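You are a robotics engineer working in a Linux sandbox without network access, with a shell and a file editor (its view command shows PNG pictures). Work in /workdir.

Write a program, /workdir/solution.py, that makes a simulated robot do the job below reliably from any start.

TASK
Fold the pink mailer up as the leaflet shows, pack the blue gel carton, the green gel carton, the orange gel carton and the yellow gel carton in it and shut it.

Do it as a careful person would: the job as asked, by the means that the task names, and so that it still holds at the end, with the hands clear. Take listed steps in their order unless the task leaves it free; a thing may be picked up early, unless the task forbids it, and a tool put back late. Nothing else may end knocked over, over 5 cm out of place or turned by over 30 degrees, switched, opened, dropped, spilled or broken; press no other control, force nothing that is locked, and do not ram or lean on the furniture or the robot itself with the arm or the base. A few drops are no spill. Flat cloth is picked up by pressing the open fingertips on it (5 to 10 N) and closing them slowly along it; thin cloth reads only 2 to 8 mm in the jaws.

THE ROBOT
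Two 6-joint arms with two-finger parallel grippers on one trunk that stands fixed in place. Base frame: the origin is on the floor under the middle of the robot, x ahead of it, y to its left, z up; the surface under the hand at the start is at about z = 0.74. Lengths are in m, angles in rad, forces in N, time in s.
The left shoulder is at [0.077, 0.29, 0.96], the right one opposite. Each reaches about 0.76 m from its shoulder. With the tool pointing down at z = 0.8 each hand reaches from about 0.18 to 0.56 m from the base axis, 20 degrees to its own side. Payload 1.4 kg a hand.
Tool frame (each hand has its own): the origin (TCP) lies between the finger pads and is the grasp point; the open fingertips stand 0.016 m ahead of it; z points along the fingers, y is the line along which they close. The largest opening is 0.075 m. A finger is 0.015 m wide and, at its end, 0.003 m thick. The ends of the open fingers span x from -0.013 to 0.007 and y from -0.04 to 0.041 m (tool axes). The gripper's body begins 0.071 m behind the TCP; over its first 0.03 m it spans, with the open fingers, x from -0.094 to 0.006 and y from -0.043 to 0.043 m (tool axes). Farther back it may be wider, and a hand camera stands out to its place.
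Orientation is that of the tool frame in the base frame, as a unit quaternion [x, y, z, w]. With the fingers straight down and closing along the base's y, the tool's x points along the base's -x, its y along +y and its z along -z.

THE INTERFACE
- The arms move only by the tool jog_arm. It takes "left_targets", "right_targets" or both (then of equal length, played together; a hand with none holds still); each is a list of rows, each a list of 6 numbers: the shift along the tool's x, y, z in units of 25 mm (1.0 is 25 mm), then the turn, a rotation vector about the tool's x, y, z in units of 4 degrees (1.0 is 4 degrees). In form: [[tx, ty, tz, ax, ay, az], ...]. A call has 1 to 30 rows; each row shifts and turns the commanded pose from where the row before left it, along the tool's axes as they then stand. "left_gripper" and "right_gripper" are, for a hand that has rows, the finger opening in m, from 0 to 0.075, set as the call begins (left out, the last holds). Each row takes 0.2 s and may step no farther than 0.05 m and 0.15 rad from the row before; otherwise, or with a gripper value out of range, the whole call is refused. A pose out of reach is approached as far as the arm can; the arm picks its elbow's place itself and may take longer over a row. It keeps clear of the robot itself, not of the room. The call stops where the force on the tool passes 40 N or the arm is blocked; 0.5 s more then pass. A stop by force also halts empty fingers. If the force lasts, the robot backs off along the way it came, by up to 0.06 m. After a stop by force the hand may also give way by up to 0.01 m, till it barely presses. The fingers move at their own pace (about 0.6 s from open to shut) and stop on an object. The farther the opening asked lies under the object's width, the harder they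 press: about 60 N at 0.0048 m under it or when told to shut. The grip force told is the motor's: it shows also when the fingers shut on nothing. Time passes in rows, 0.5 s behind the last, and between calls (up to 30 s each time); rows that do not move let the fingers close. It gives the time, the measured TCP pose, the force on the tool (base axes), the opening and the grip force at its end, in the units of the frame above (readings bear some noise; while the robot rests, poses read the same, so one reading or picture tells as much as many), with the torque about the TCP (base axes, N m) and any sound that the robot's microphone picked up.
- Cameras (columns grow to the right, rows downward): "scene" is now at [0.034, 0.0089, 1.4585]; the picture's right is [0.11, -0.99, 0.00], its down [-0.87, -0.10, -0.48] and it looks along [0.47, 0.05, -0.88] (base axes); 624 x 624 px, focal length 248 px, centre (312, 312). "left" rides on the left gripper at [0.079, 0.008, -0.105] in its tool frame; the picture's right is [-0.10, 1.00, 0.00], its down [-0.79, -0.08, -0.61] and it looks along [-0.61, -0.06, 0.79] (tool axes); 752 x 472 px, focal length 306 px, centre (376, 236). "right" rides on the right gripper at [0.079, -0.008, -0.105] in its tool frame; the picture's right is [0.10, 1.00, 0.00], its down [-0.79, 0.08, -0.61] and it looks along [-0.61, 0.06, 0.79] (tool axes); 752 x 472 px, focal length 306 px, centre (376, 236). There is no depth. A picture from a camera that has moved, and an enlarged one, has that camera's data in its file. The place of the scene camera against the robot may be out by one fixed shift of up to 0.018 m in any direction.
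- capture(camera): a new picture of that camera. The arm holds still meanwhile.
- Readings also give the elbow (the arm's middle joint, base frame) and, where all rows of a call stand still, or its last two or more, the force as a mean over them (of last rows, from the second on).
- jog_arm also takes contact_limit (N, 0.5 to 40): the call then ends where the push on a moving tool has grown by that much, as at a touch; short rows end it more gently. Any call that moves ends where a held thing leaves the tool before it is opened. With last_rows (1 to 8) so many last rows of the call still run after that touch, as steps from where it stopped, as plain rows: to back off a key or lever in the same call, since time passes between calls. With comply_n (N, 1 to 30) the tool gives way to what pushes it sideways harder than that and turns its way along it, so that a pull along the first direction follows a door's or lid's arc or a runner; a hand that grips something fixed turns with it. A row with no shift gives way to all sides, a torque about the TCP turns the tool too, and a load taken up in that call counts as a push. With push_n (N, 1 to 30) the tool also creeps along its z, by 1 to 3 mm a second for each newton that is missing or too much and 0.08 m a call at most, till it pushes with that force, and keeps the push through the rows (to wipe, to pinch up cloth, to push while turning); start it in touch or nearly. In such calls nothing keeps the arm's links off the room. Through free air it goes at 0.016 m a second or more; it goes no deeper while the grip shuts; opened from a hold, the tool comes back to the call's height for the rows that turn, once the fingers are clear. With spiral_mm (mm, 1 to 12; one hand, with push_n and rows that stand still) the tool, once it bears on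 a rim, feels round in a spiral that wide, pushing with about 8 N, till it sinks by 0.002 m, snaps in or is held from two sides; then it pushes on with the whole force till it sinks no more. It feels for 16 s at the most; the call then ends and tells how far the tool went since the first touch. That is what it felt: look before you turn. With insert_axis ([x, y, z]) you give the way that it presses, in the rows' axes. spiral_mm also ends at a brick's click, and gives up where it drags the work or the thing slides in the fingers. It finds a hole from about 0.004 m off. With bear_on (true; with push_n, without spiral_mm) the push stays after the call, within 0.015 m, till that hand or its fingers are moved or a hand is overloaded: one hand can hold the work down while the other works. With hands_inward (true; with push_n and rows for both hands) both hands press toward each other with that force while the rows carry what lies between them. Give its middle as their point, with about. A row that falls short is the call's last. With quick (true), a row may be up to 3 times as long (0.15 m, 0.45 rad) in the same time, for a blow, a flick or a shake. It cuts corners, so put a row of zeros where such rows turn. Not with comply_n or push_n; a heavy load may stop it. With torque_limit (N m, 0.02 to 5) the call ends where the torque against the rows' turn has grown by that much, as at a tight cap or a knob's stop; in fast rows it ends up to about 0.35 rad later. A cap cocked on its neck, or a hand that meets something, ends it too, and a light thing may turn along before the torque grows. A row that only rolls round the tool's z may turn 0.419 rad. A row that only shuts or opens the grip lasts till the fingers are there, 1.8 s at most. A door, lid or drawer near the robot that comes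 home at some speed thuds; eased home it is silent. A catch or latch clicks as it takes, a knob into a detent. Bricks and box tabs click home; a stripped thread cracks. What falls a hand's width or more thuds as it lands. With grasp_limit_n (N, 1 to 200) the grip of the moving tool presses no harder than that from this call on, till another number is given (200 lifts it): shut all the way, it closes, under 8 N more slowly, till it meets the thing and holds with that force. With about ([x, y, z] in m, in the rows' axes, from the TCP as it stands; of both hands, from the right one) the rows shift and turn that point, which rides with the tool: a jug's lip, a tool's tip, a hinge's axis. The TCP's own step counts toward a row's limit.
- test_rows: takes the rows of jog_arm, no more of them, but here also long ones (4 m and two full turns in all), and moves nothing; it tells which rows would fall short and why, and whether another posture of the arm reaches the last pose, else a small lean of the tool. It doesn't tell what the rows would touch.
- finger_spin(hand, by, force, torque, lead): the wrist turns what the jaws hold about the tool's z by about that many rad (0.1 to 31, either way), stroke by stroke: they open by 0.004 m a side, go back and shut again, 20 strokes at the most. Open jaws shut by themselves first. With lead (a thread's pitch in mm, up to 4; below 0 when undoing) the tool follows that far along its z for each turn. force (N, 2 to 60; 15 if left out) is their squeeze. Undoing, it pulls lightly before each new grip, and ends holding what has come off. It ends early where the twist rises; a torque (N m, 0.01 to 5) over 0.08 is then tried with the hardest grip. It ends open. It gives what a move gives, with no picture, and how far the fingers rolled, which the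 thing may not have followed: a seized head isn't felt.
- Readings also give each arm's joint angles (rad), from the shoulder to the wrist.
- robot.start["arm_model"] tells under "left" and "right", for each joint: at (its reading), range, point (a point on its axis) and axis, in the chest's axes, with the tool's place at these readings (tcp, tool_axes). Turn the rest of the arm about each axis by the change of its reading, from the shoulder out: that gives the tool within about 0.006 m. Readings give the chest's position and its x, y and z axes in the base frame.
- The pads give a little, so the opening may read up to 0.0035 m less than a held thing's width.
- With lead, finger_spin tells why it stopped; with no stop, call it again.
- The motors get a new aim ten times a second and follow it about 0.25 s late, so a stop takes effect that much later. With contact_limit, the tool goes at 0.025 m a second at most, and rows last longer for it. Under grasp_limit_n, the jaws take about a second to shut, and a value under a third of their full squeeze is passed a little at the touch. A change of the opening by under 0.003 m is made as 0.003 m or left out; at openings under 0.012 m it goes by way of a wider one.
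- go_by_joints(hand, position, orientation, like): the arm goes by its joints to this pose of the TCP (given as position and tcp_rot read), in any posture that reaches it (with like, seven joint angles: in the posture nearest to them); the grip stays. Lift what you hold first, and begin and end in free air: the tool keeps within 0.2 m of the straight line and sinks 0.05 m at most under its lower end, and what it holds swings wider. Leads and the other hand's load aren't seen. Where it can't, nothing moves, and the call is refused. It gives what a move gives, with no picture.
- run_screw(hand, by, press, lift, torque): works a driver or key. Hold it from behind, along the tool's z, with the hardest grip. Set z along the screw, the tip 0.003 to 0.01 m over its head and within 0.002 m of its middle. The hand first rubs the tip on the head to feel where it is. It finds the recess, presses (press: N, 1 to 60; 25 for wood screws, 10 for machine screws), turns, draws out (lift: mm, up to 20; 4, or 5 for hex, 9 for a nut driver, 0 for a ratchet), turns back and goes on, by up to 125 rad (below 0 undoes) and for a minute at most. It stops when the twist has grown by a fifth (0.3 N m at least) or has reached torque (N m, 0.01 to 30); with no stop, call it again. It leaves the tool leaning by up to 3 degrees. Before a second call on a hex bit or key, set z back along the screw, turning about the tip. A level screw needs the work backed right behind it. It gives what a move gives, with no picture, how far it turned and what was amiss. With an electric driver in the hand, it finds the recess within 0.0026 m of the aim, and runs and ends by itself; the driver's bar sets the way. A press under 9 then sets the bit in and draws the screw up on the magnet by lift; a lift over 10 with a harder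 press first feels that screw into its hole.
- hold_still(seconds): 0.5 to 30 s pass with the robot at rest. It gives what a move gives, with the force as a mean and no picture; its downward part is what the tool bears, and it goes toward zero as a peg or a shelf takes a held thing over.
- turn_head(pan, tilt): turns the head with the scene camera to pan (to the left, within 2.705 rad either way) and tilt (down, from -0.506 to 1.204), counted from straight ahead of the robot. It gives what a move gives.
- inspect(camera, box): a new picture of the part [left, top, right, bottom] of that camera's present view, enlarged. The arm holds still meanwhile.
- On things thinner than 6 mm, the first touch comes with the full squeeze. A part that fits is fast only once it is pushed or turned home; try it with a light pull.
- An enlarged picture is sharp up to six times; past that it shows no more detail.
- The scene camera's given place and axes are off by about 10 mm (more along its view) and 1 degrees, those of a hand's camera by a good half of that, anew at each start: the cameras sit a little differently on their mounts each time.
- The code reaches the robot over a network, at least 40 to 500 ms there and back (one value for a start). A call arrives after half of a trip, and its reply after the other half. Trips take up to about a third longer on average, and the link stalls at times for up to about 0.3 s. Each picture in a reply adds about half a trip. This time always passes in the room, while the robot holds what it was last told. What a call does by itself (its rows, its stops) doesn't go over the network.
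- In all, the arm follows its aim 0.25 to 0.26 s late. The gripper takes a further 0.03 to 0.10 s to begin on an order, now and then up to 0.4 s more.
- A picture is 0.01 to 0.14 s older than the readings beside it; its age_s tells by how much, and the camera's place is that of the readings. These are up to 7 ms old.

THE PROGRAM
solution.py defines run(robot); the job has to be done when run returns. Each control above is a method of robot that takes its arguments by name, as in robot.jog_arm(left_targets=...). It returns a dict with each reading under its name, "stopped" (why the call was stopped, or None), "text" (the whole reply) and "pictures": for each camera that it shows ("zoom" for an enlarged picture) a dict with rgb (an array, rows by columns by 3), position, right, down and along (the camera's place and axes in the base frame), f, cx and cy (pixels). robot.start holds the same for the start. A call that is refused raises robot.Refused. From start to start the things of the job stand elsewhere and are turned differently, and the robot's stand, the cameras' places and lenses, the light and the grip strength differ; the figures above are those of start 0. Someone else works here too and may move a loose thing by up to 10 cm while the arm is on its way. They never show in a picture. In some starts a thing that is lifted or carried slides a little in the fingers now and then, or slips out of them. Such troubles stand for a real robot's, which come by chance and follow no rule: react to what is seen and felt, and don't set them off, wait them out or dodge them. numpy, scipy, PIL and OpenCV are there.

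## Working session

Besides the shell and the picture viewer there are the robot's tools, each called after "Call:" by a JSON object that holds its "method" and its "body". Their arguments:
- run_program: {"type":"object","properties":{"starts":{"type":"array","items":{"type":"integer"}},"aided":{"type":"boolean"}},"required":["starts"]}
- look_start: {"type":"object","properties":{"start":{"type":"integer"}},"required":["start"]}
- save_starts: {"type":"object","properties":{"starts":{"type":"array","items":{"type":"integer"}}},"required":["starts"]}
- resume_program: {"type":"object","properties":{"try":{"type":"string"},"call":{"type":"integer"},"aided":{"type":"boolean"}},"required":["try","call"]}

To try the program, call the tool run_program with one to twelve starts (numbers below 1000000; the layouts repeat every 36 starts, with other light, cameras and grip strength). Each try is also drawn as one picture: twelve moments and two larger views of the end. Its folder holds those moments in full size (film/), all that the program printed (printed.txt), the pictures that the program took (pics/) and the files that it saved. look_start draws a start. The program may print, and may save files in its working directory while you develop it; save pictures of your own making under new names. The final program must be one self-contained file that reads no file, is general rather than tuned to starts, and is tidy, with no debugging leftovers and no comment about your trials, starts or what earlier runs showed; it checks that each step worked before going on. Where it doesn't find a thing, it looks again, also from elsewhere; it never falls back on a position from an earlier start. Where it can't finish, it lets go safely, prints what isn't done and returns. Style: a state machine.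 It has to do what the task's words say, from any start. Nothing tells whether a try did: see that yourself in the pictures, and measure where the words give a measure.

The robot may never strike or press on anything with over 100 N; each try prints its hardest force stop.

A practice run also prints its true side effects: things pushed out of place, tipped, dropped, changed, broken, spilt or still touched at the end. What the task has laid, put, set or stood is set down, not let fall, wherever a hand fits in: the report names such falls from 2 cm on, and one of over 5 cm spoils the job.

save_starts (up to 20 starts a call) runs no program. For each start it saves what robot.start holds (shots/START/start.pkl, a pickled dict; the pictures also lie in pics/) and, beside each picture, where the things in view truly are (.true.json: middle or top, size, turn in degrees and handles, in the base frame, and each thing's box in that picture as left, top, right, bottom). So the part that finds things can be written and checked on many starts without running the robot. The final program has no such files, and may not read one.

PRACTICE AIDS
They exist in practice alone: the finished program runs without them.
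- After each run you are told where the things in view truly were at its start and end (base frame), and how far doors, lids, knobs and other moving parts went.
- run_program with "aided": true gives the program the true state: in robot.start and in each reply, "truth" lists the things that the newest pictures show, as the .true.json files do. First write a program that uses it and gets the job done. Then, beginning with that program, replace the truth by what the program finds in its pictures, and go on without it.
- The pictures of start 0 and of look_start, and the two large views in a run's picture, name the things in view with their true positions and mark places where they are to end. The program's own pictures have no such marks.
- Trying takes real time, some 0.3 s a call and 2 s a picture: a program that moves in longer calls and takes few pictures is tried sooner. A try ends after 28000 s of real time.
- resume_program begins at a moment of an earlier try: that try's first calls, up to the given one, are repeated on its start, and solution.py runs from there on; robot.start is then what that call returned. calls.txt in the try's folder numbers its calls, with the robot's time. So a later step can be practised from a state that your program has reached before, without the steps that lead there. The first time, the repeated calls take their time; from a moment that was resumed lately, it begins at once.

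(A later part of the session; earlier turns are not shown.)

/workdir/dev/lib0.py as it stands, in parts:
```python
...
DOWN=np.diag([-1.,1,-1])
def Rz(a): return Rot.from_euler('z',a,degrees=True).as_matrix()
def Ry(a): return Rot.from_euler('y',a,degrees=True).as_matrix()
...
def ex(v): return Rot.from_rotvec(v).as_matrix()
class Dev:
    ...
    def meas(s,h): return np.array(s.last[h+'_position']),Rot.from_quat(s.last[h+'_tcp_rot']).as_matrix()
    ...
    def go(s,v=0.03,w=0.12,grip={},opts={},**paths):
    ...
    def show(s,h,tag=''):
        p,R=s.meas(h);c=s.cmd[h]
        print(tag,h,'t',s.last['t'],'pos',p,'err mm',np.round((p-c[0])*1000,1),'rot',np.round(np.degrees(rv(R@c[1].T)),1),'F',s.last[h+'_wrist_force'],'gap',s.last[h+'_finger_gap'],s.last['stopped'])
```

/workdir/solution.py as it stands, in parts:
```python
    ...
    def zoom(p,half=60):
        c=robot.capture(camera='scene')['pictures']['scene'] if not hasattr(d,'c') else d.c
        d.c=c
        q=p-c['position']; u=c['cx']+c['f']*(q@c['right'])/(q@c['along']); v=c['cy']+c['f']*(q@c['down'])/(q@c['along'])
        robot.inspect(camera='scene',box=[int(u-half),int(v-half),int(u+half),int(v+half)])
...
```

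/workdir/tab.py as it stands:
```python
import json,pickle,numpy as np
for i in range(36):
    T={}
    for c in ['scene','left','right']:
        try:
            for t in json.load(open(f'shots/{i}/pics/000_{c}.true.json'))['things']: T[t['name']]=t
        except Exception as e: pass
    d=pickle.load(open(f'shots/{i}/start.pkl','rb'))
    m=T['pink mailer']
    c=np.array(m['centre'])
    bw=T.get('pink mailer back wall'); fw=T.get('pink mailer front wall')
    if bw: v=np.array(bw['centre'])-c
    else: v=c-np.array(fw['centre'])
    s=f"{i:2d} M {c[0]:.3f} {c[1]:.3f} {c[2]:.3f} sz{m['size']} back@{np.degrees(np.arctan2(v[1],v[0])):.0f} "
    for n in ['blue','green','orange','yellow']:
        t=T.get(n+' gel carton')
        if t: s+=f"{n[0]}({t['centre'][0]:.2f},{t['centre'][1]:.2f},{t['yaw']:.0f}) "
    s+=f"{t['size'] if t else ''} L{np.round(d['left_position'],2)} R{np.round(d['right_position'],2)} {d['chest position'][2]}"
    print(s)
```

Call:
{"method": "run_program", "body": {"starts": [16]}}

```text
start 16: the program ran to its end; ended at 71 s after 40 calls; force stops 0; side effects: none; picture: runs/004_start16/film.png
truly, at the start (base frame, m): pink mailer middle [0.29, 0.008, 0.741], turned -89.0 degrees; blue gel carton middle [0.249, -0.417, 0.766], turned -84.0 degrees; pink mailer inside top [0.294, 0.008, 0.743], turned -89.0 degrees; green gel carton middle [0.319, -0.414, 0.766], turned -89.0 degrees; orange gel carton middle [0.388, -0.411, 0.766], turned -86.0 degrees; yellow gel carton middle [0.458, -0.408, 0.766], turned -90.0 degrees; pink mailer front wall middle [0.192, 0.007, 0.741], turned to 0.0 degrees (shut 90.0, open 0.0); pink mailer back wall middle [0.388, 0.009, 0.741], turned to -0.0 degrees (shut 90.0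, open 0.0); pink mailer right outer wall middle [0.291, -0.132, 0.741], turned to 0.0 degrees (shut 90.0, open 0.0); pink mailer right front ear middle [0.194, -0.128, 0.741], turned to -0.0 degrees (shut 90.0, open 0.0); pink mailer left outer wall middle [0.288, 0.148, 0.741], turned to 0.0 degrees (shut 90.0, open 0.0); pink mailer right wall top middle [0.291, -0.167, 0.741], turned to 0.0 degrees (shut 90.0, open 0.0); pink mailer left front ear middle [0.191, 0.142, 0.741], turned to -0.0 degrees (shut 90.0, open 0.0); pink mailer right back ear middle [0.388, -0.126, 0.741], turned to 0.0 degrees (shut 90.0, open 0.0); pink mailer left back ear middle [0.385, 0.144, 0.741], turned to 0.0 degrees (shut 90.0, open 0.0); pink mailer left wall top middle [0.288, 0.183, 0.741], turned to 0.0 degrees (shut 90.0, open 0.0)
truly, at the end (base frame, m): pink mailer middle [0.29, 0.008, 0.741], turned -89.0 degrees; blue gel carton middle [0.249, -0.417, 0.766], turned -84.0 degrees; pink mailer inside top [0.294, 0.008, 0.743], turned -89.0 degrees; green gel carton middle [0.319, -0.414, 0.766], turned -89.0 degrees; orange gel carton middle [0.388, -0.411, 0.766], turned -86.0 degrees; yellow gel carton middle [0.458, -0.408, 0.766], turned -90.0 degrees; carton board middle [0.354, -0.413, 0.744], turned -87.0 degrees; pink mailer right back ear middle [0.388, -0.126, 0.741], turned to 0.0 degrees (shut 90.0, open 0.0); pink mailer right inner wall middle [0.292, -0.201, 0.741], turned to 0.0 degrees (shut 90.0, open 0.0); pink mailer right lid wing middle [0.487, -0.11, 0.741], turned to 0.0 degrees (shut 90.0, open 0.0); pink mailer right wall top middle [0.291, -0.167, 0.741], turned to 0.0 degrees (shut 90.0, open 0.0); pink mailer right outer wall middle [0.291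, -0.132, 0.741], turned to 0.0 degrees (shut 90.0, open 0.0); pink mailer lid middle [0.484, 0.01, 0.741], turned to 0.0 degrees (shut 90.0, open 0.0); pink mailer right front ear middle [0.194, -0.128, 0.741], turned to -0.0 degrees (shut 90.0, open 0.0); pink mailer back wall middle [0.388, 0.009, 0.741], turned to -0.0 degrees (shut 90.0, open 0.0); purple t-shirt middle [0.737, -0.497, 0.788], its own corners (two of the hem, then the upper outer ends) [[0.643, -0.505, 0.747], [0.748, -0.478, 0.746], [0.657, -0.627, 0.756], [0.668, -0.437, 0.745]], the middle of its top edge [0.848, -0.53, 0.748], 12% lying open
truly, parts that move: pink mailer front wall turns from 90 (shut) to 0 (open) degrees: 0 at the start, 0 to 0 on the way, 0 at the end; pink mailer back wall turns from 90 (shut) to 0 (open) degrees: -0 at the start, -0 to -0 on the way, -0 at the end; pink mailer right outer wall turns from 90 (shut) to 0 (open) degrees: 0 at the start, 0 to 0 on the way, 0 at the end; pink mailer right front ear turns from 90 (shut) to 0 (open) degrees: -0 at the start, -0 to -0 on the way, -0 at the end; pink mailer left outer wall turns from 90 (shut) to 0 (open) degrees: 0 at the start, 0 to 0 on the way, 0 at the end; pink mailer right wall top turns from 90 (shut) to 0 (open) degrees: 0 at the start, 0 to 0 on the way, 0 at the end; pink mailer left front ear turns from 90 (shut) to 0 (open) degrees: -0 at the start, -0 to -0 on the way, -0 at the end; pink mailer right back ear turns from 90 (shut) to 0 (open) degrees: 0 at the start, 0 to 0 on the way, 0 at the end
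e commanded pose now lies on the row's line, as far along as the tool got
t: 64.2
left_position: [0.2, 0.5508, 1.001]
left_tcp_rot: [-0.501, 0.866, 0.004, 0.004]
left_wrist_force: [-0.5, 0.1, 0.1]
left_ft_torque: [0.0, -0.03, 0.0]
left_finger_gap: 0.075
left_finger_force: 0.1
left_joint angles: [-1.058, 0.22, 0.0, 1.496, 1.415, 1.574, -0.01]
left_elbow: [0.0981, 0.3679, 1.2179]
right_position: [0.3627, -0.2969, 0.7551]
right_tcp_rot: [0.087, 0.996, 0.005, 0.004]
right_wrist_force: [0.2, 0.6, 0.2]
right_ft_torque: [0.02, 0.02, 0.0]
right_finger_gap: 0.0
right_finger_force: 43.7
right_joint angles: [-0.017, 0.602, 0.0, 2.014, 0.517, 1.56, 0.157]
right_elbow: [0.2289, -0.3031, 1.1781]
right joints allow a turn about the tool's z of: [1.92, -2.269]
chest position: [0.0002, -0.0, 0.96]
chest axes: [[1.0, 0.0, 0.0], [0.0, 1.0, 0.0], [0.0, 0.0, 1.0]]
head pan, tilt: [-0.002, 1.0]
stopped in row 13 (right hand): the force on the tool changed by as much as was asked; the commanded pose now lies on the row's line, as far along as the tool got
zero right t 65.3 pos [ 0.3627 -0.2969  0.7551] err mm [0. 0. 0.] rot [0. 0. 0.] F [-0.2, -0.5, 0.2] gap 0.0 None
up right t 66.7 pos [ 0.359  -0.2975  0.7997] err mm [-3.7 -0.6 -5.4] rot [0.3 0.9 0. ] F [3.0, 0.3, -3.4] gap 0.0 None
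far right t 69.0 pos [ 0.5486 -0.2995  0.8305] err mm [-351.4    0.5  -19.5] rot [ 0.4 -2.1  0.2] F [-7.6, -0.7, 1.5] gap 0.0 None
t: 69.0
left_position: [0.2, 0.5507, 1.001]
left_tcp_rot: [-0.501, 0.866, 0.004, 0.004]
left_wrist_force: [0.2, -0.3, -0.6]
left_ft_torque: [0.04, 0.01, -0.01]
left_finger_gap: 0.075
left_finger_force: 0.0
left_joint angles: [-1.058, 0.22, 0.0, 1.496, 1.415, 1.574, -0.01]
left_elbow: [0.0981, 0.3679, 1.2179]
right_position: [0.5486, -0.2995, 0.8305]
right_tcp_rot: [0.085, 0.996, 0.005, 0.018]
right_wrist_force: [-7.6, -0.7, 1.5]
right_ft_torque: [0.0, -0.1, 0.02]
right_finger_gap: 0.0
right_finger_force: 43.7
right_joint angles: [-0.016, 1.302, 0.0, 0.34, 1.463, 1.564, 0.157]
right_elbow: [0.335, -0.3039, 1.0299]
right hand out of reach, approached as far as the arm can: row 7 (row 7: joint 4 at its end (1 is at the shoulder); short by 0.029 m and 0.0 rad)
right joints allow a turn about the tool's z of: [1.92, -2.269]
chest position: [0.0002, -0.0, 0.96]
chest axes: [[1.0, 0.0, 0.0], [0.0, 1.0, 0.0], [0.0, 0.0, 1.0]]
head pan, tilt: [-0.002, 1.0]
back right t 70.8 pos [ 0.4467 -0.2993  0.8727] err mm [-1.9  0.2 -7.8] rot [-0.1  2.5 -0.3] F [3.2, 0.4, 0.4] gap 0.0 None
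```

```bash
cd /workdir; head -34 runs/004_start16/printed.txt; ls runs/004_start16/pics; python3 -c "
from PIL import Image
import glob
fs=sorted(glob.glob('runs/004_start16/pics/*zoom.png'))
W=Image.new('RGB',(1248,1248))
for i,f in enumerate(fs): W.paste(Image.open(f),(624*(i%2),624*(i//2)))
W.save('pics/a.png')"
```

```text
/workdir/runs/004_start16
 left t 4.6 pos [0.2    0.5486 0.9998] err mm [ 0.  -1.4 -0.2] rot [ 0.6 -0.1 -0.2] F [-4.7, -6.1, -4.2] gap 0.075 None
zero left t 5.7 pos [0.1995 0.5487 1.    ] err mm [-0.5 -1.3  0. ] rot [0.5 0.  0. ] F [-2.4, -4.2, -2.7] gap 0.075 None
zero left t 7.0 pos [0.1995 0.5488 1.0001] err mm [-0.5 -1.2  0.1] rot [0.5 0.  0. ] F [-1.8, -4.7, -2.2] gap 0.075 None
zero left t 8.1 pos [0.1995 0.5489 1.0001] err mm [-0.5 -1.1  0.1] rot [0.5 0.  0. ] F [-1.1, -4.5, -2.1] gap 0.075 None
 right t 15.2 pos [0.3604 0.0453 1.114 ] err mm [ 0.4 -4.7 -6. ] rot [-0.4  1.3 -0.7] F [-1.5, -1.1, 0.9] gap 0.075 None
 right t 20.2 pos [0.3585 0.0504 1.1251] err mm [-1.5  0.4  5.1] rot [ 0.  -0.6 -0.1] F [-0.4, 0.8, 3.3] gap 0.075 None
 right t 27.4 pos [0.3595 0.0485 1.1252] err mm [-0.5 -1.5  5.2] rot [ 0.8 -0.   0.2] F [1.5, -1.2, -0.7] gap 0.075 None
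 right t 31.8 pos [0.3593 0.0508 1.1107] err mm [-0.7  0.8 -9.3] rot [-1.   0.5 -0.2] F [-1.1, 0.1, -2.1] gap 0.0 None
 right t 37.2 pos [ 0.3587 -0.2968  0.9005] err mm [-1.3  3.2  0.5] rot [ 0.4 -0.5  0.1] F [-3.9, 1.1, -0.2] gap 0.0 None
 right t 39.0 pos [ 0.3629 -0.2972  0.7847] err mm [2.9 2.8 4.7] rot [ 0.4 -0.7  0.1] F [0.3, 1.0, 2.8] gap 0.0 None
0.77 right t 40.1 pos [ 0.3625 -0.2971  0.7741] err mm [2.5 2.9 4.1] rot [ 0.4 -0.5  0.1] F [0.1, 0.6, 2.6] gap 0.0 None
0.765 right t 41.3 pos [ 0.363  -0.2971  0.7695] err mm [3.  2.9 4.5] rot [ 0.4 -0.6  0.1] F [0.5, 0.6, 2.1] gap 0.0 None
0.76 right t 42.4 pos [ 0.3636 -0.2971  0.7645] err mm [3.6 2.9 4.5] rot [ 0.4 -0.5  0. ] F [0.0, 0.4, 1.6] gap 0.0 None
0.755 right t 43.6 pos [ 0.3625 -0.2972  0.7594] err mm [2.5 2.8 4.4] rot [ 0.4 -0.5  0. ] F [0.8, 0.8, 1.4] gap 0.0 None
0.75 right t 44.7 pos [ 0.3627 -0.2972  0.7549] err mm [2.7 2.8 4.9] rot [ 0.4 -0.5  0. ] F [-0.3, 0.6, 1.9] gap 0.0 None
0.745 right t 45.8 pos [ 0.363  -0.2973  0.7543] err mm [3.  2.7 9.3] rot [ 0.4 -0.6  0. ] F [-1.1, 0.5, 7.1] gap 0.0 None
0.74 right t 47.0 pos [ 0.363  -0.2973  0.7539] err mm [ 3.   2.7 13.9] rot [ 0.4 -0.6  0. ] F [-1.3, 1.3, 11.1] gap 0.0 None
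0.735 right t 48.1 pos [ 0.3628 -0.2975  0.7536] err mm [ 2.8  2.5 18.6] rot [ 0.4 -0.5  0. ] F [-4.9, 1.7, 14.2] gap 0.0 None
0.73 right t 49.3 pos [ 0.3627 -0.2975  0.7534] err mm [ 2.7  2.5 23.4] rot [ 0.4 -0.5  0. ] F [-4.5, 1.6, 16.7] gap 0.0 None
zero right t 50.4 pos [ 0.3627 -0.2975  0.7534] err mm [ 2.7  2.5 23.4] rot [ 0.4 -0.5  0. ] F [-5.2, 0.6, 15.7] gap 0.0 None
zero right t 51.6 pos [ 0.3627 -0.2975  0.7534] err mm [ 2.7  2.5 23.4] rot [ 0.4 -0.5  0. ] F [-5.4, 1.4, 15.6] gap 0.0 None
other hand right t 52.8 pos [ 0.3627 -0.2975  0.7534] err mm [ 2.7  2.5 23.4] rot [ 0.4 -0.5  0. ] F [-4.7, 2.0, 17.5] gap 0.0 None
hold right t 54.8 pos [ 0.3627 -0.2975  0.7534] err mm [ 2.7  2.5 23.4] rot [ 0.4 -0.5  0. ] F [-4.6, 1.1, 15.9] gap 0.0 None
0.74 right t 55.9 pos [ 0.3627 -0.2975  0.7541] err mm [ 2.7  2.5 14.1] rot [ 0.4 -0.5  0. ] F [-0.4, 0.9, 9.9] gap 0.0 None
0.75 right t 57.1 pos [ 0.3629 -0.2972  0.7546] err mm [2.9 2.8 4.6] rot [ 0.4 -0.4  0. ] F [-0.8, 0.8, 4.5] gap 0.0 None
0.76 right t 58.2 pos [ 0.3594 -0.2973  0.7563] err mm [-0.6  2.7 -3.7] rot [0.5 0.4 0. ] F [3.1, 0.7, -2.5] gap 0.0 None
0.77 right t 59.4 pos [ 0.3573 -0.2971  0.7655] err mm [-2.7  2.9 -4.5] rot [0.5 0.6 0. ] F [3.0, 0.0, -3.9] gap 0.0 None
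0.8 right t 60.7 pos [ 0.3559 -0.2973  0.7945] err mm [-4.1  2.7 -5.5] rot [0.4 0.9 0. ] F [-1.1, 1.3, -2.2] gap 0.0 None
STOPPED stopped in row 13 (right hand): the force on the tool changed by as much as was asked; the commanded pose now lies on the row's line, as far along as the tool got
contact right t 64.2 pos [ 0.3627 -0.2969  0.7551] err mm [ 2.7  3.1 35.1] rot [ 0.5 -0.5  0. ] F [0.2, 0.6, 0.2] gap 0.0 stopped in row 13 (right hand): the force on the tool changed by as much as was asked; the commanded pose now lies on the row's line, as far along as the tool got
t: 64.2
left_position: [0.2, 0.5508, 1.001]
left_tcp_rot: [-0.501, 0.866, 0.004, 0.004]
000_left.json
000_left.png
000_right.json
000_right.png
000_scene.json
000_scene.png
009_scene.json
009_scene.png
010_zoom.json
010_zoom.png
012_zoom.json
012_zoom.png
016_zoom.json
016_zoom.png
018_zoom.json
018_zoom.png
019_right.json
019_right.png
```

View /workdir/pics/a.png

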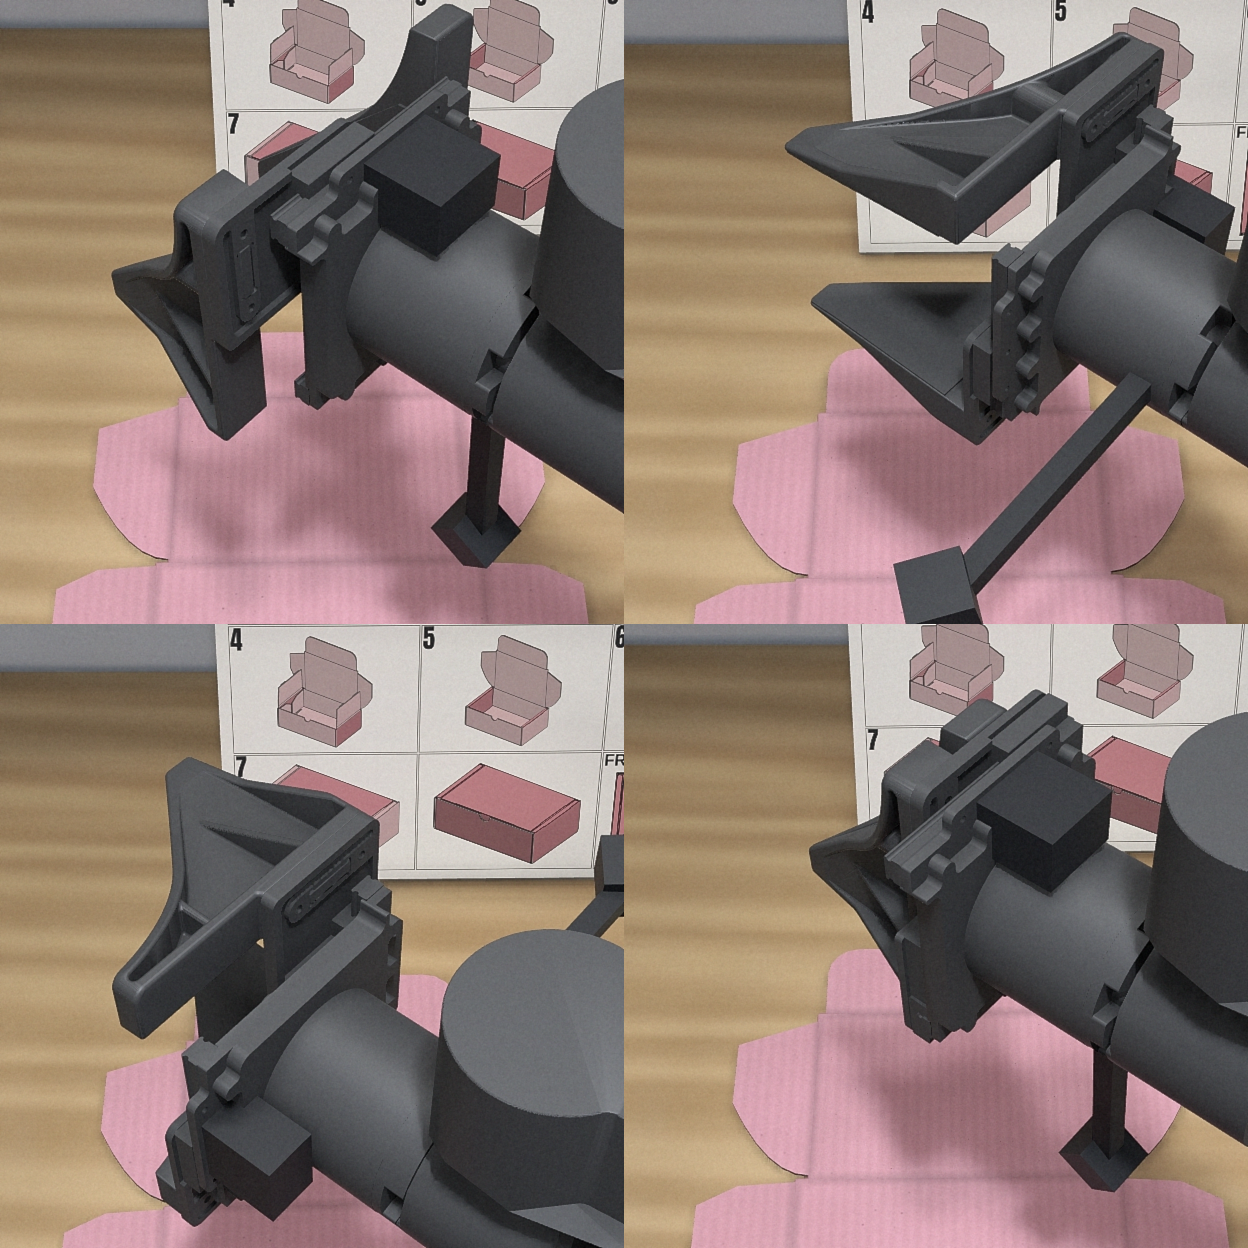

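```bash
cd /workdir; cat >> dev/lib0.py <<'E'
def zoom(d,p,half=60,cam='scene'):
    if not hasattr(d,'c'): d.c=d.r.capture(camera='scene')['pictures']['scene']
    c=d.c; q=np.array(p)-c['position']; u=c['cx']+c['f']*(q@c['right'])/(q@c['along']); v=c['cy']+c['f']*(q@c['down'])/(q@c['along'])
    r=d.r.inspect(camera='scene',box=[int(u-half),int(v-half),int(u+half),int(v+half)])
    d.truth=r.get('truth'); return r['pictures']['zoom']
def angles(r):
    return ' '.join(f"{''.join(w[0] for w in t['name'].split()[2:])}={t['now']:.0f}" for t in r.get('truth',[]) if 'now' in t)+' '+' '.join(f"M{t['centre']} {t['yaw']} {t['tilt']}" for t in r.get('truth',[]) if t['name']=='pink mailer')
def settle(d,h,p,R,n=2,grip={}):
    p=np.array(p,float)
    d.go(**{h:(p,R)},grip=grip)
    for i in range(n):
        m=d.meas(h); c=d.cmd[h]
        d.go(**{h:(c[0]+(p-m[0]),R@m[1].T@c[1])})
E
cat > solution.py <<'E'
import sys,os,pickle; sys.path.insert(0,'/workdir/dev')
from lib0 import *
def run(robot):
    d=Dev(robot)
    d.go(left=([0.2,0.55,1.0],Rz(60)@DOWN))
    robot.turn_head(pan=0.0,tilt=0.9)
    P=np.array([0.33,0.03,1.1]); ray=P-[0.034,0,1.458]; ray/=np.linalg.norm(ray)
    z=np.array([0,1.,0]); z-=ray*(z@ray); z/=np.linalg.norm(z)
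    base=np.c_[ray,np.cross(z,ray),z]
    d.go(right=[([0.33,-0.2,1.05],Rz(20)@Ry(-45)@DOWN),(P,base)])
    out=[]
    for g in (0.075,0.0):
      for a in(0,45,90,-45,-90):
        settle(d,'right',P,base@Rz(a),1,{'right':g}); d.show('right')
        pic=zoom(d,d.meas('right')[0]-0.06*base[:,2],55)
        out.append((pic,d.meas('right'),g,a))
      robot.capture(camera='right')
    pickle.dump(out,open('views.pkl','wb'))
E
```

```text
(no output)
```

Call:
{"method": "run_program", "body": {"starts": [3]}}

```text
start 3: the program ran to its end; ended at 55 s after 36 calls; force stops 0; side effects: none; picture: runs/005_start3/film.png
truly, at the start (base frame, m): pink mailer middle [0.39, 0.106, 0.741], turned -77.0 degrees; blue gel carton middle [0.635, -0.099, 0.766], turned -144.0 degrees; pink mailer inside top [0.394, 0.107, 0.743], turned -77.0 degrees; green gel carton middle [0.674, -0.157, 0.766], turned -149.0 degrees; orange gel carton middle [0.712, -0.215, 0.766], turned -146.0 degrees; yellow gel carton middle [0.751, -0.274, 0.766], turned -150.0 degrees; pink mailer front wall middle [0.294, 0.083, 0.741], turned to 0.0 degrees (shut 90.0, open 0.0); pink mailer left front ear middle [0.265, 0.215, 0.741], turned to -0.0 degrees (shut 90.0, open 0.0); pink mailer left outer wall middle [0.358, 0.242, 0.741], turned to 0.0 degrees (shut 90.0, open 0.0); pink mailer right front ear middle [0.326, -0.048, 0.741], turned to -0.0 degrees (shut 90.0, open 0.0); pink mailer back wall middle [0.485, 0.128, 0.741], turned to -0.0 degrees (shut 90.0, open 0.0); pink mailer left wall top middle [0.35, 0.276, 0.741], turned to 0.0 degrees (shut 90.0, open 0.0); pink mailer right outer wall middle [0.422, -0.03, 0.741], turned to 0.0 degrees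 (shut 90.0, open 0.0); pink mailer right inner wall middle [0.437, -0.098, 0.741], turned to 0.0 degrees (shut 90.0, open 0.0); pink mailer left back ear middle [0.453, 0.259, 0.741], turned to 0.0 degrees (shut 90.0, open 0.0); pink mailer left inner wall middle [0.342, 0.309, 0.741], turned to 0.0 degrees (shut 90.0, open 0.0)
truly, at the end (base frame, m): pink mailer middle [0.39, 0.106, 0.741], turned -77.0 degrees; blue gel carton middle [0.635, -0.099, 0.766], turned -144.0 degrees; pink mailer inside top [0.394, 0.107, 0.743], turned -77.0 degrees; green gel carton middle [0.674, -0.157, 0.766], turned -149.0 degrees; orange gel carton middle [0.712, -0.215, 0.766], turned -146.0 degrees; yellow gel carton middle [0.751, -0.274, 0.766], turned -150.0 degrees; teal face towel middle [0.287, 0.597, 0.762], its own corners [[0.302, 0.714, 0.745], [0.31, 0.58, 0.743], [0.355, 0.619, 0.753], [0.138, 0.607, 0.743]], 24% lying open; pink mailer front wall middle [0.294, 0.083, 0.741], turned to 0.0 degrees (shut 90.0, open 0.0); pink mailer right front ear middle [0.326, -0.048, 0.741], turned to -0.0 degrees (shut 90.0, open 0.0); pink mailer right outer wall middle [0.422, -0.03, 0.741], turned to 0.0 degrees (shut 90.0, open 0.0); pink mailer right wall top middle [0.43, -0.064, 0.741], turned to 0.0 degrees (shut 90.0, open 0.0); pink mailer left inner wall middle [0.342, 0.309, 0.741], turned to 0.0 degrees (shut 90.0, open 0.0); pink mailer right inner wall middle [0.437, -0.098, 0.741], turned to 0.0 degrees (shut 90.0, open 0.0); pink mailer back wall middle [0.485, 0.128, 0.741], turned to -0.0 degrees (shut 90.0, open 0.0); pink mailer right back ear middle [0.515, -0.003, 0.741], turned to 0.0 degrees (shut 90.0, open 0.0); pink mailer left wall top middle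 [0.35, 0.276, 0.741], turned to 0.0 degrees (shut 90.0, open 0.0)
truly, parts that move: pink mailer front wall turns from 90 (shut) to 0 (open) degrees: 0 at the start, 0 to 0 on the way, 0 at the end; pink mailer left front ear turns from 90 (shut) to 0 (open) degrees: -0 at the start, -0 to -0 on the way, -0 at the end; pink mailer left outer wall turns from 90 (shut) to 0 (open) degrees: 0 at the start, 0 to 0 on the way, 0 at the end; pink mailer right front ear turns from 90 (shut) to 0 (open) degrees: -0 at the start, -0 to -0 on the way, -0 at the end; pink mailer back wall turns from 90 (shut) to 0 (open) degrees: -0 at the start, -0 to -0 on the way, -0 at the end; pink mailer left wall top turns from 90 (shut) to 0 (open) degrees: 0 at the start, 0 to 0 on the way, 0 at the end; pink mailer right outer wall turns from 90 (shut) to 0 (open) degrees: 0 at the start, 0 to 0 on the way, 0 at the end; pink mailer right inner wall turns from 90 (shut) to 0 (open) degrees: 0 at the start, 0 to 0 on the way, 0 at the end
 right t 12.6 pos [0.3297 0.0314 1.0987] err mm [-2.  -2.  -4.2] rot [-0.4  1.  -0.1] F [-2.9, -3.1, -2.5] gap 0.075 None
 right t 16.6 pos [0.3308 0.0298 1.1005] err mm [-2.3  0.  -1.5] rot [ 0.2 -0.4 -0.1] F [-3.5, -0.6, -0.5] gap 0.075 None
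 right t 20.5 pos [0.3294 0.0303 1.1023] err mm [-3.3 -0.1  0.6] rot [-0.1 -0.4  0.1] F [-3.0, -0.8, 1.2] gap 0.075 None
 right t 26.7 pos [0.3295 0.0303 1.0987] err mm [-0.1  0.1  4.6] rot [0.1 0.4 0.5] F [1.5, -0.8, 3.6] gap 0.075 None
 right t 30.2 pos [0.3318 0.0291 1.1021] err mm [ 2.9 -0.2  5.8] rot [4.1 7.7 1.3] F [-2.5, -0.4, 3.0] gap 0.075 None
 right t 35.9 pos [0.3333 0.0292 1.093 ] err mm [ 4.3 -3.7 -6.4] rot [3.7 8.9 1.4] F [0.0, -1.0, -2.9] gap 0.0 None
 right t 39.9 pos [0.3334 0.0297 1.0936] err mm [ 4.1 -3.1 -6.6] rot [3.6 9.1 1.4] F [-2.5, -1.2, -3.6] gap 0.0 None
 right t 43.8 pos [0.3328 0.0293 1.092 ] err mm [ 2.  -2.7 -7.2] rot [3.6 9.1 1.9] F [-0.1, -0.4, -3.3] gap 0.0 None
 right t 50.1 pos [0.3299 0.0306 1.0932] err mm [ 3.7 -1.6 -0.2] rot [3.8 8.1 1.8] F [1.3, 0.7, -0.6] gap 0.0 None
 right t 53.9 pos [0.3313 0.0293 1.0971] err mm [ 3.2 -2.8  1.9] rot [ 6.6 11.5  2.5] F [1.2, 1.7, 0.0] gap 0.0 None
```

```bash
cd /workdir; cat > dev/v1.py <<'E'
import pickle,numpy as np,cv2
out=pickle.load(open('runs/005_start3/views.pkl','rb'))
ims=[]
for k in (0,2,5,7):
    pic,(p,R),g,a=out[k]
    # rectify onto a plane of the tool frame: z to the left->right, other axis up
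    s=4000;zs=np.arange(-0.19,0.04,1/s);os=np.arange(0.11,-0.11,-1/s)
    Z,O=np.meshgrid(zs,os)
    if a==0: T=np.stack([Z*0,O,Z],-1)
    else: T=np.stack([O,Z*0,Z],-1)
    Q=T@R.T+p-pic['position'];dd=Q@pic['along']
    im=cv2.remap(pic['rgb'],(pic['cx']+pic['f']*(Q@pic['right'])/dd).astype('f4'),(pic['cy']+pic['f']*(Q@pic['down'])/dd).astype('f4'),1)
    im=(255*(im/255.)**0.6).astype('u1')
    for z in np.arange(-0.18,0.04,0.02): x=int((z+0.19)*s); cv2.line(im,(x,0),(x,900),(0,255,0),1); cv2.putText(im,f'{z*1000:.0f}',(x,12),0,0.45,(255,0,0))
    for o in np.arange(-0.1,0.11,0.02): y=int((0.11-o)*s); cv2.line(im,(0,y),(920,y),(0,255,0),1); cv2.putText(im,f'{o*1000:.0f}',(0,y),0,0.45,(255,0,0))
    ims.append(im)
cv2.imwrite('pics/a.png',np.vstack([np.hstack(ims[:2]),np.hstack(ims[2:])])[:,:,::-1])
E
python3 dev/v1.py
```

```text
(no output)
```

View /workdir/pics/a.png

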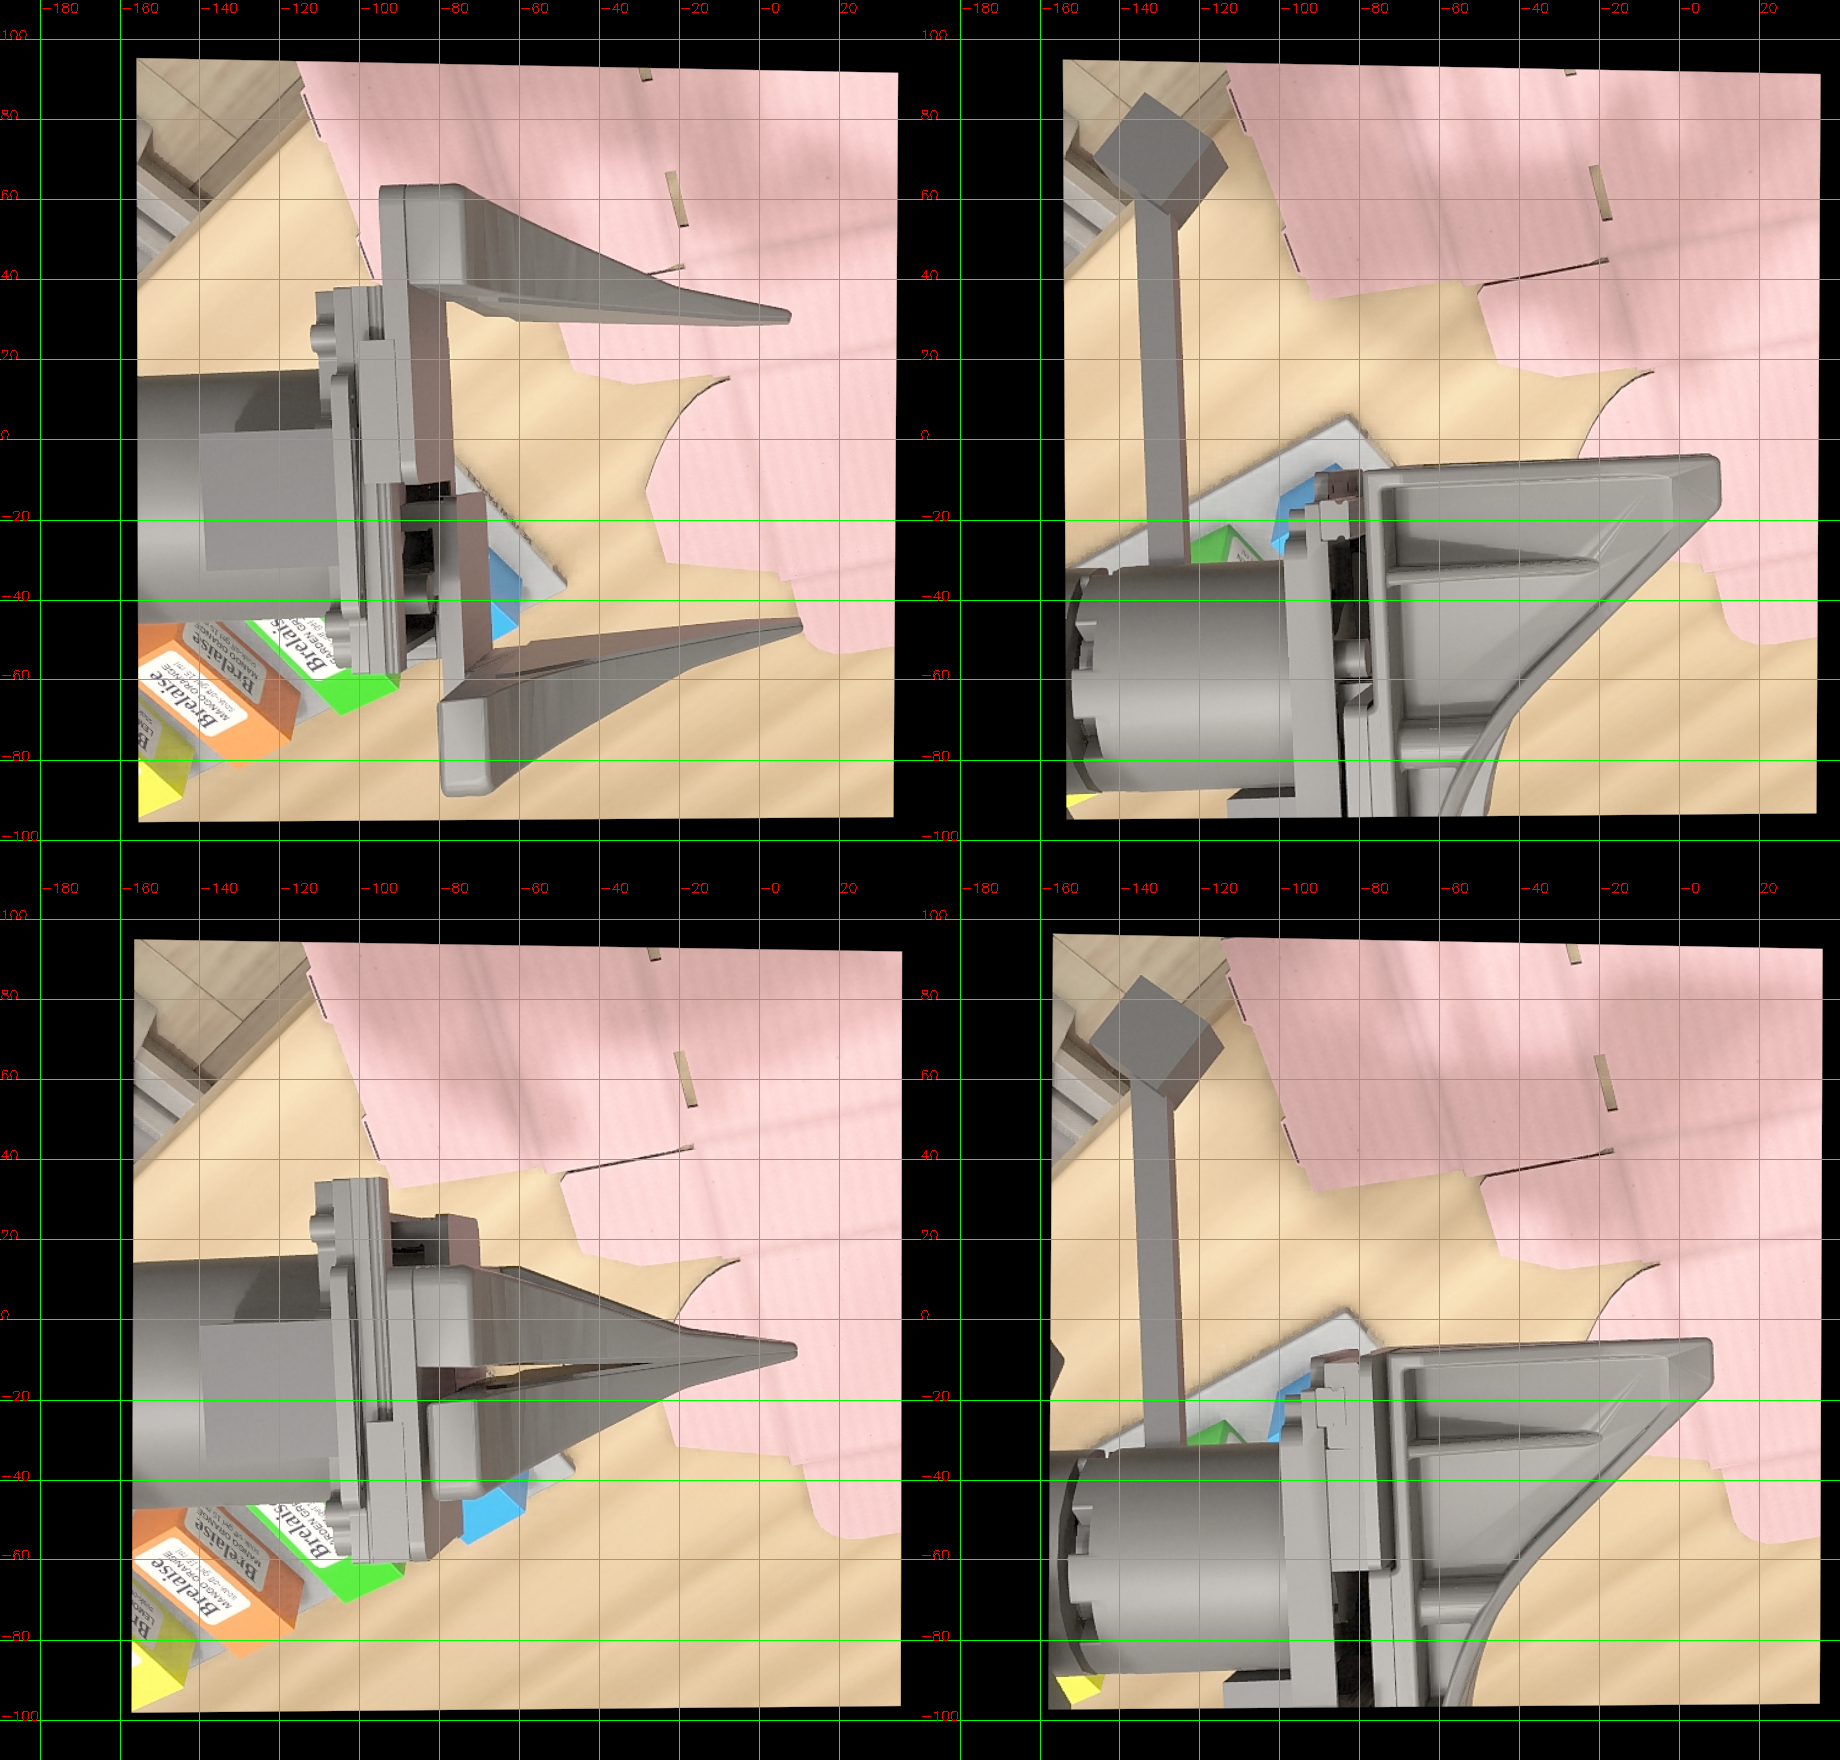

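```bash
cd /workdir
cat >> dev/lib0.py <<'E'
LIM=np.array([[-2.5,2.5],[-1.536,2.059],[0.035,3.054],[-1.536,1.536],[-1.536,1.536],[-2.059,2.059]])
def ik(h,p,R):
    B=np.array([0.06,0.3 if h=='left' else -0.3,0.96])
    W=p-R@[0.044,0,0.1666]-B
    az=np.arctan2(W[1],W[0]); L=Rz(-np.degrees(az))@R; z=L[:,2]
    pitch=np.arctan2(z[0],z[2])%(2*np.pi); yaw=np.arcsin(z[1])
    x0=np.array([np.cos(pitch),0,-np.sin(pitch)]); y0=np.cross(z,x0)
    roll=np.arctan2(L[:,0]@y0,L[:,0]@x0)
    r=np.hypot(W[0],W[1])-0.02-0.0737*np.sin(pitch); hh=W[2]-0.0737*np.cos(pitch)
    D=np.hypot(r,hh); c=(D*D-0.264**2-0.2522**2)/(2*0.264*0.2522)
    if c>1: return None
    e=np.arccos(c); q2=np.arctan2(r,hh)-np.arctan2(0.2522*np.sin(e),0.264+0.2522*np.cos(e)); q4=e+0.2402
    return np.array([az,q2,q4,pitch-q2-q4,yaw,roll])
def margin(h,p,R):
    q=ik(h,p,R)
    return -1 if q is None else min((q-LIM[:,0]).min(),(LIM[:,1]-q).min(),q[2]-0.2402)
def frame(z,x):
    z=np.array(z,float);z/=np.linalg.norm(z);x=np.array(x,float);x-=z*(x@z);x/=np.linalg.norm(x)
    return np.c_[x,np.cross(z,x),z]
def lean(tilt,toward,x):
    "tool z down, tilted so that the tip leads toward azimuth 'toward'; tool x near azimuth x"
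    t,a,b=np.radians([tilt,toward,x])
    R0=np.c_[[np.cos(b),np.sin(b),0],[np.sin(b),-np.cos(b),0],[0,0,-1]]
    return ex(t*np.array([np.sin(a),-np.cos(a),0]))@R0
class Box:
    def __init__(s,truth):
        T={t['name']:t for t in truth}; m=T['pink mailer']
        s.o=np.array(m['centre']); s.o[2]=0.74; s.R=Rz(m['yaw'])
    def pose(s,p,R,tip=(0,0,16)):
        R=s.R@R
        return s.o+s.R@np.array(p)/1000-R@np.array(tip)/1000,R
    def tip(s,pose,tip=(0,0,16)):
        return np.round(s.R.T@(pose[0]+pose[1]@np.array(tip)/1000-s.o)*1000,1)
E
python3 - <<'E'
import sys; sys.path.insert(0,'dev')
from lib0 import *
import pickle
for i in (0,2,9):
  d=pickle.load(open(f'shots/{i}/start.pkl','rb'))
  for h in('left','right'):
    print(ik(h,np.array(d[h+'_position']),Rot.from_quat(d[h+'_tcp_rot']).as_matrix()),d[h+'_joint angles'])
b=Box([dict(name='pink mailer',centre=[0.402,-0.069,0.741],yaw=-72)])
print(ik('left',*b.pose([-70,0,3],lean(25,0,-90))),ik('left',*b.pose([-70,0,3],lean(25,0,180))))
for x in (0,180):
  print(ik('right',*b.pose([50,-140,0],lean(30,90,x))),ik('right',*b.pose([50,-20,40],lean(30,90,x))))
E
cat > solution.py <<'E'
import sys,os,pickle; sys.path.insert(0,'/workdir/dev')
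from lib0 import *
def run(robot):
    d=Dev(robot); b=Box(robot.start['truth'])
    RH=lean(25,0,180); RP=lean(30,90,0)
    def rep(tag):
        print(tag,'tip',b.tip(d.meas('right')),'cmd',b.tip(d.cmd['right']),'F',b.R.T@d.last['right_wrist_force'],angles(d.last),[l for l in d.last['text'].split('\n') if 'reach' in l or 'short' in l])
    d.go(left=b.pose([-70,-20,100],RH),right=b.pose([50,-150,120],RP),grip={'left':0,'right':0})
    d.go(left=b.pose([-70,-20,-12],RH),v=0.01); print(b.tip(d.meas('left')),d.last['left_wrist_force'])
    d.go(right=b.pose([50,-150,-6],RP),v=0.01); rep('down')
    zoom(d,b.pose([30,-90,0],RP)[0],50)
    for v in (-140,-135,-130,-125,-120):
        d.go(right=b.pose([50,v,-4],RP),v=0.005); rep('in')
    zoom(d,b.pose([30,-90,0],RP)[0],50)
    for a in (0,5,10,15,20,30,40,50):
        r=53;a_=np.radians(a)
        d.go(right=b.pose([50,-66.5-r*np.cos(a_),r*np.sin(a_)],RP),v=0.005); rep(f'arc{a}')
    zoom(d,b.pose([30,-90,0],RP)[0],50)
    d.go(right=b.pose([50,-150,50],RP),v=0.005); rep('away')
    zoom(d,b.pose([30,-90,0],RP)[0],50)
E
```

```text
[-0.514   0.2204  1.5786  1.3366  0.0057 -0.5099] [0.513, 0.22, 0.0, 1.58, 1.337, 1.576, 0.51]
[0.3518 0.3368 1.5369 1.2588 0.0073 0.3498] [0.351, 0.337, 0.0, 1.536, 1.26, 1.562, 0.349]
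[-0.8712  0.4901  1.3106  1.3265  0.014  -0.8671] [0.871, 0.492, 0.0, 1.307, 1.33, 1.585, 0.867]
[-1.0363  0.0338  1.6597  1.4467 -0.0055 -1.0303] [-1.037, 0.033, 0.0, 1.662, 1.445, 1.576, -1.033]
[0.1504 0.2859 1.6072 1.2472 0.0079 0.1624] [-0.15, 0.286, 0.0, 1.606, 1.248, 1.578, -0.162]
[-0.3528  0.4739  1.3763  1.2929 -0.0133 -0.3488] [-0.353, 0.473, 0.0, 1.377, 1.293, 1.583, -0.349]
[-0.567   0.7363  1.8569  0.203  -0.2723 -0.9289] [-0.7128  0.7037  1.8243  0.2338 -0.2205  0.5013]
[ 0.8928  0.3319  2.8121 -0.4527 -0.277  -1.056 ] [ 0.676   0.3837  2.3549 -0.0922 -0.1779 -1.254 ]
[ 0.4346  0.2996  2.955  -0.6335 -0.0601  1.6752] [ 0.3842  0.332   2.4459 -0.1588 -0.035   1.6315]
```

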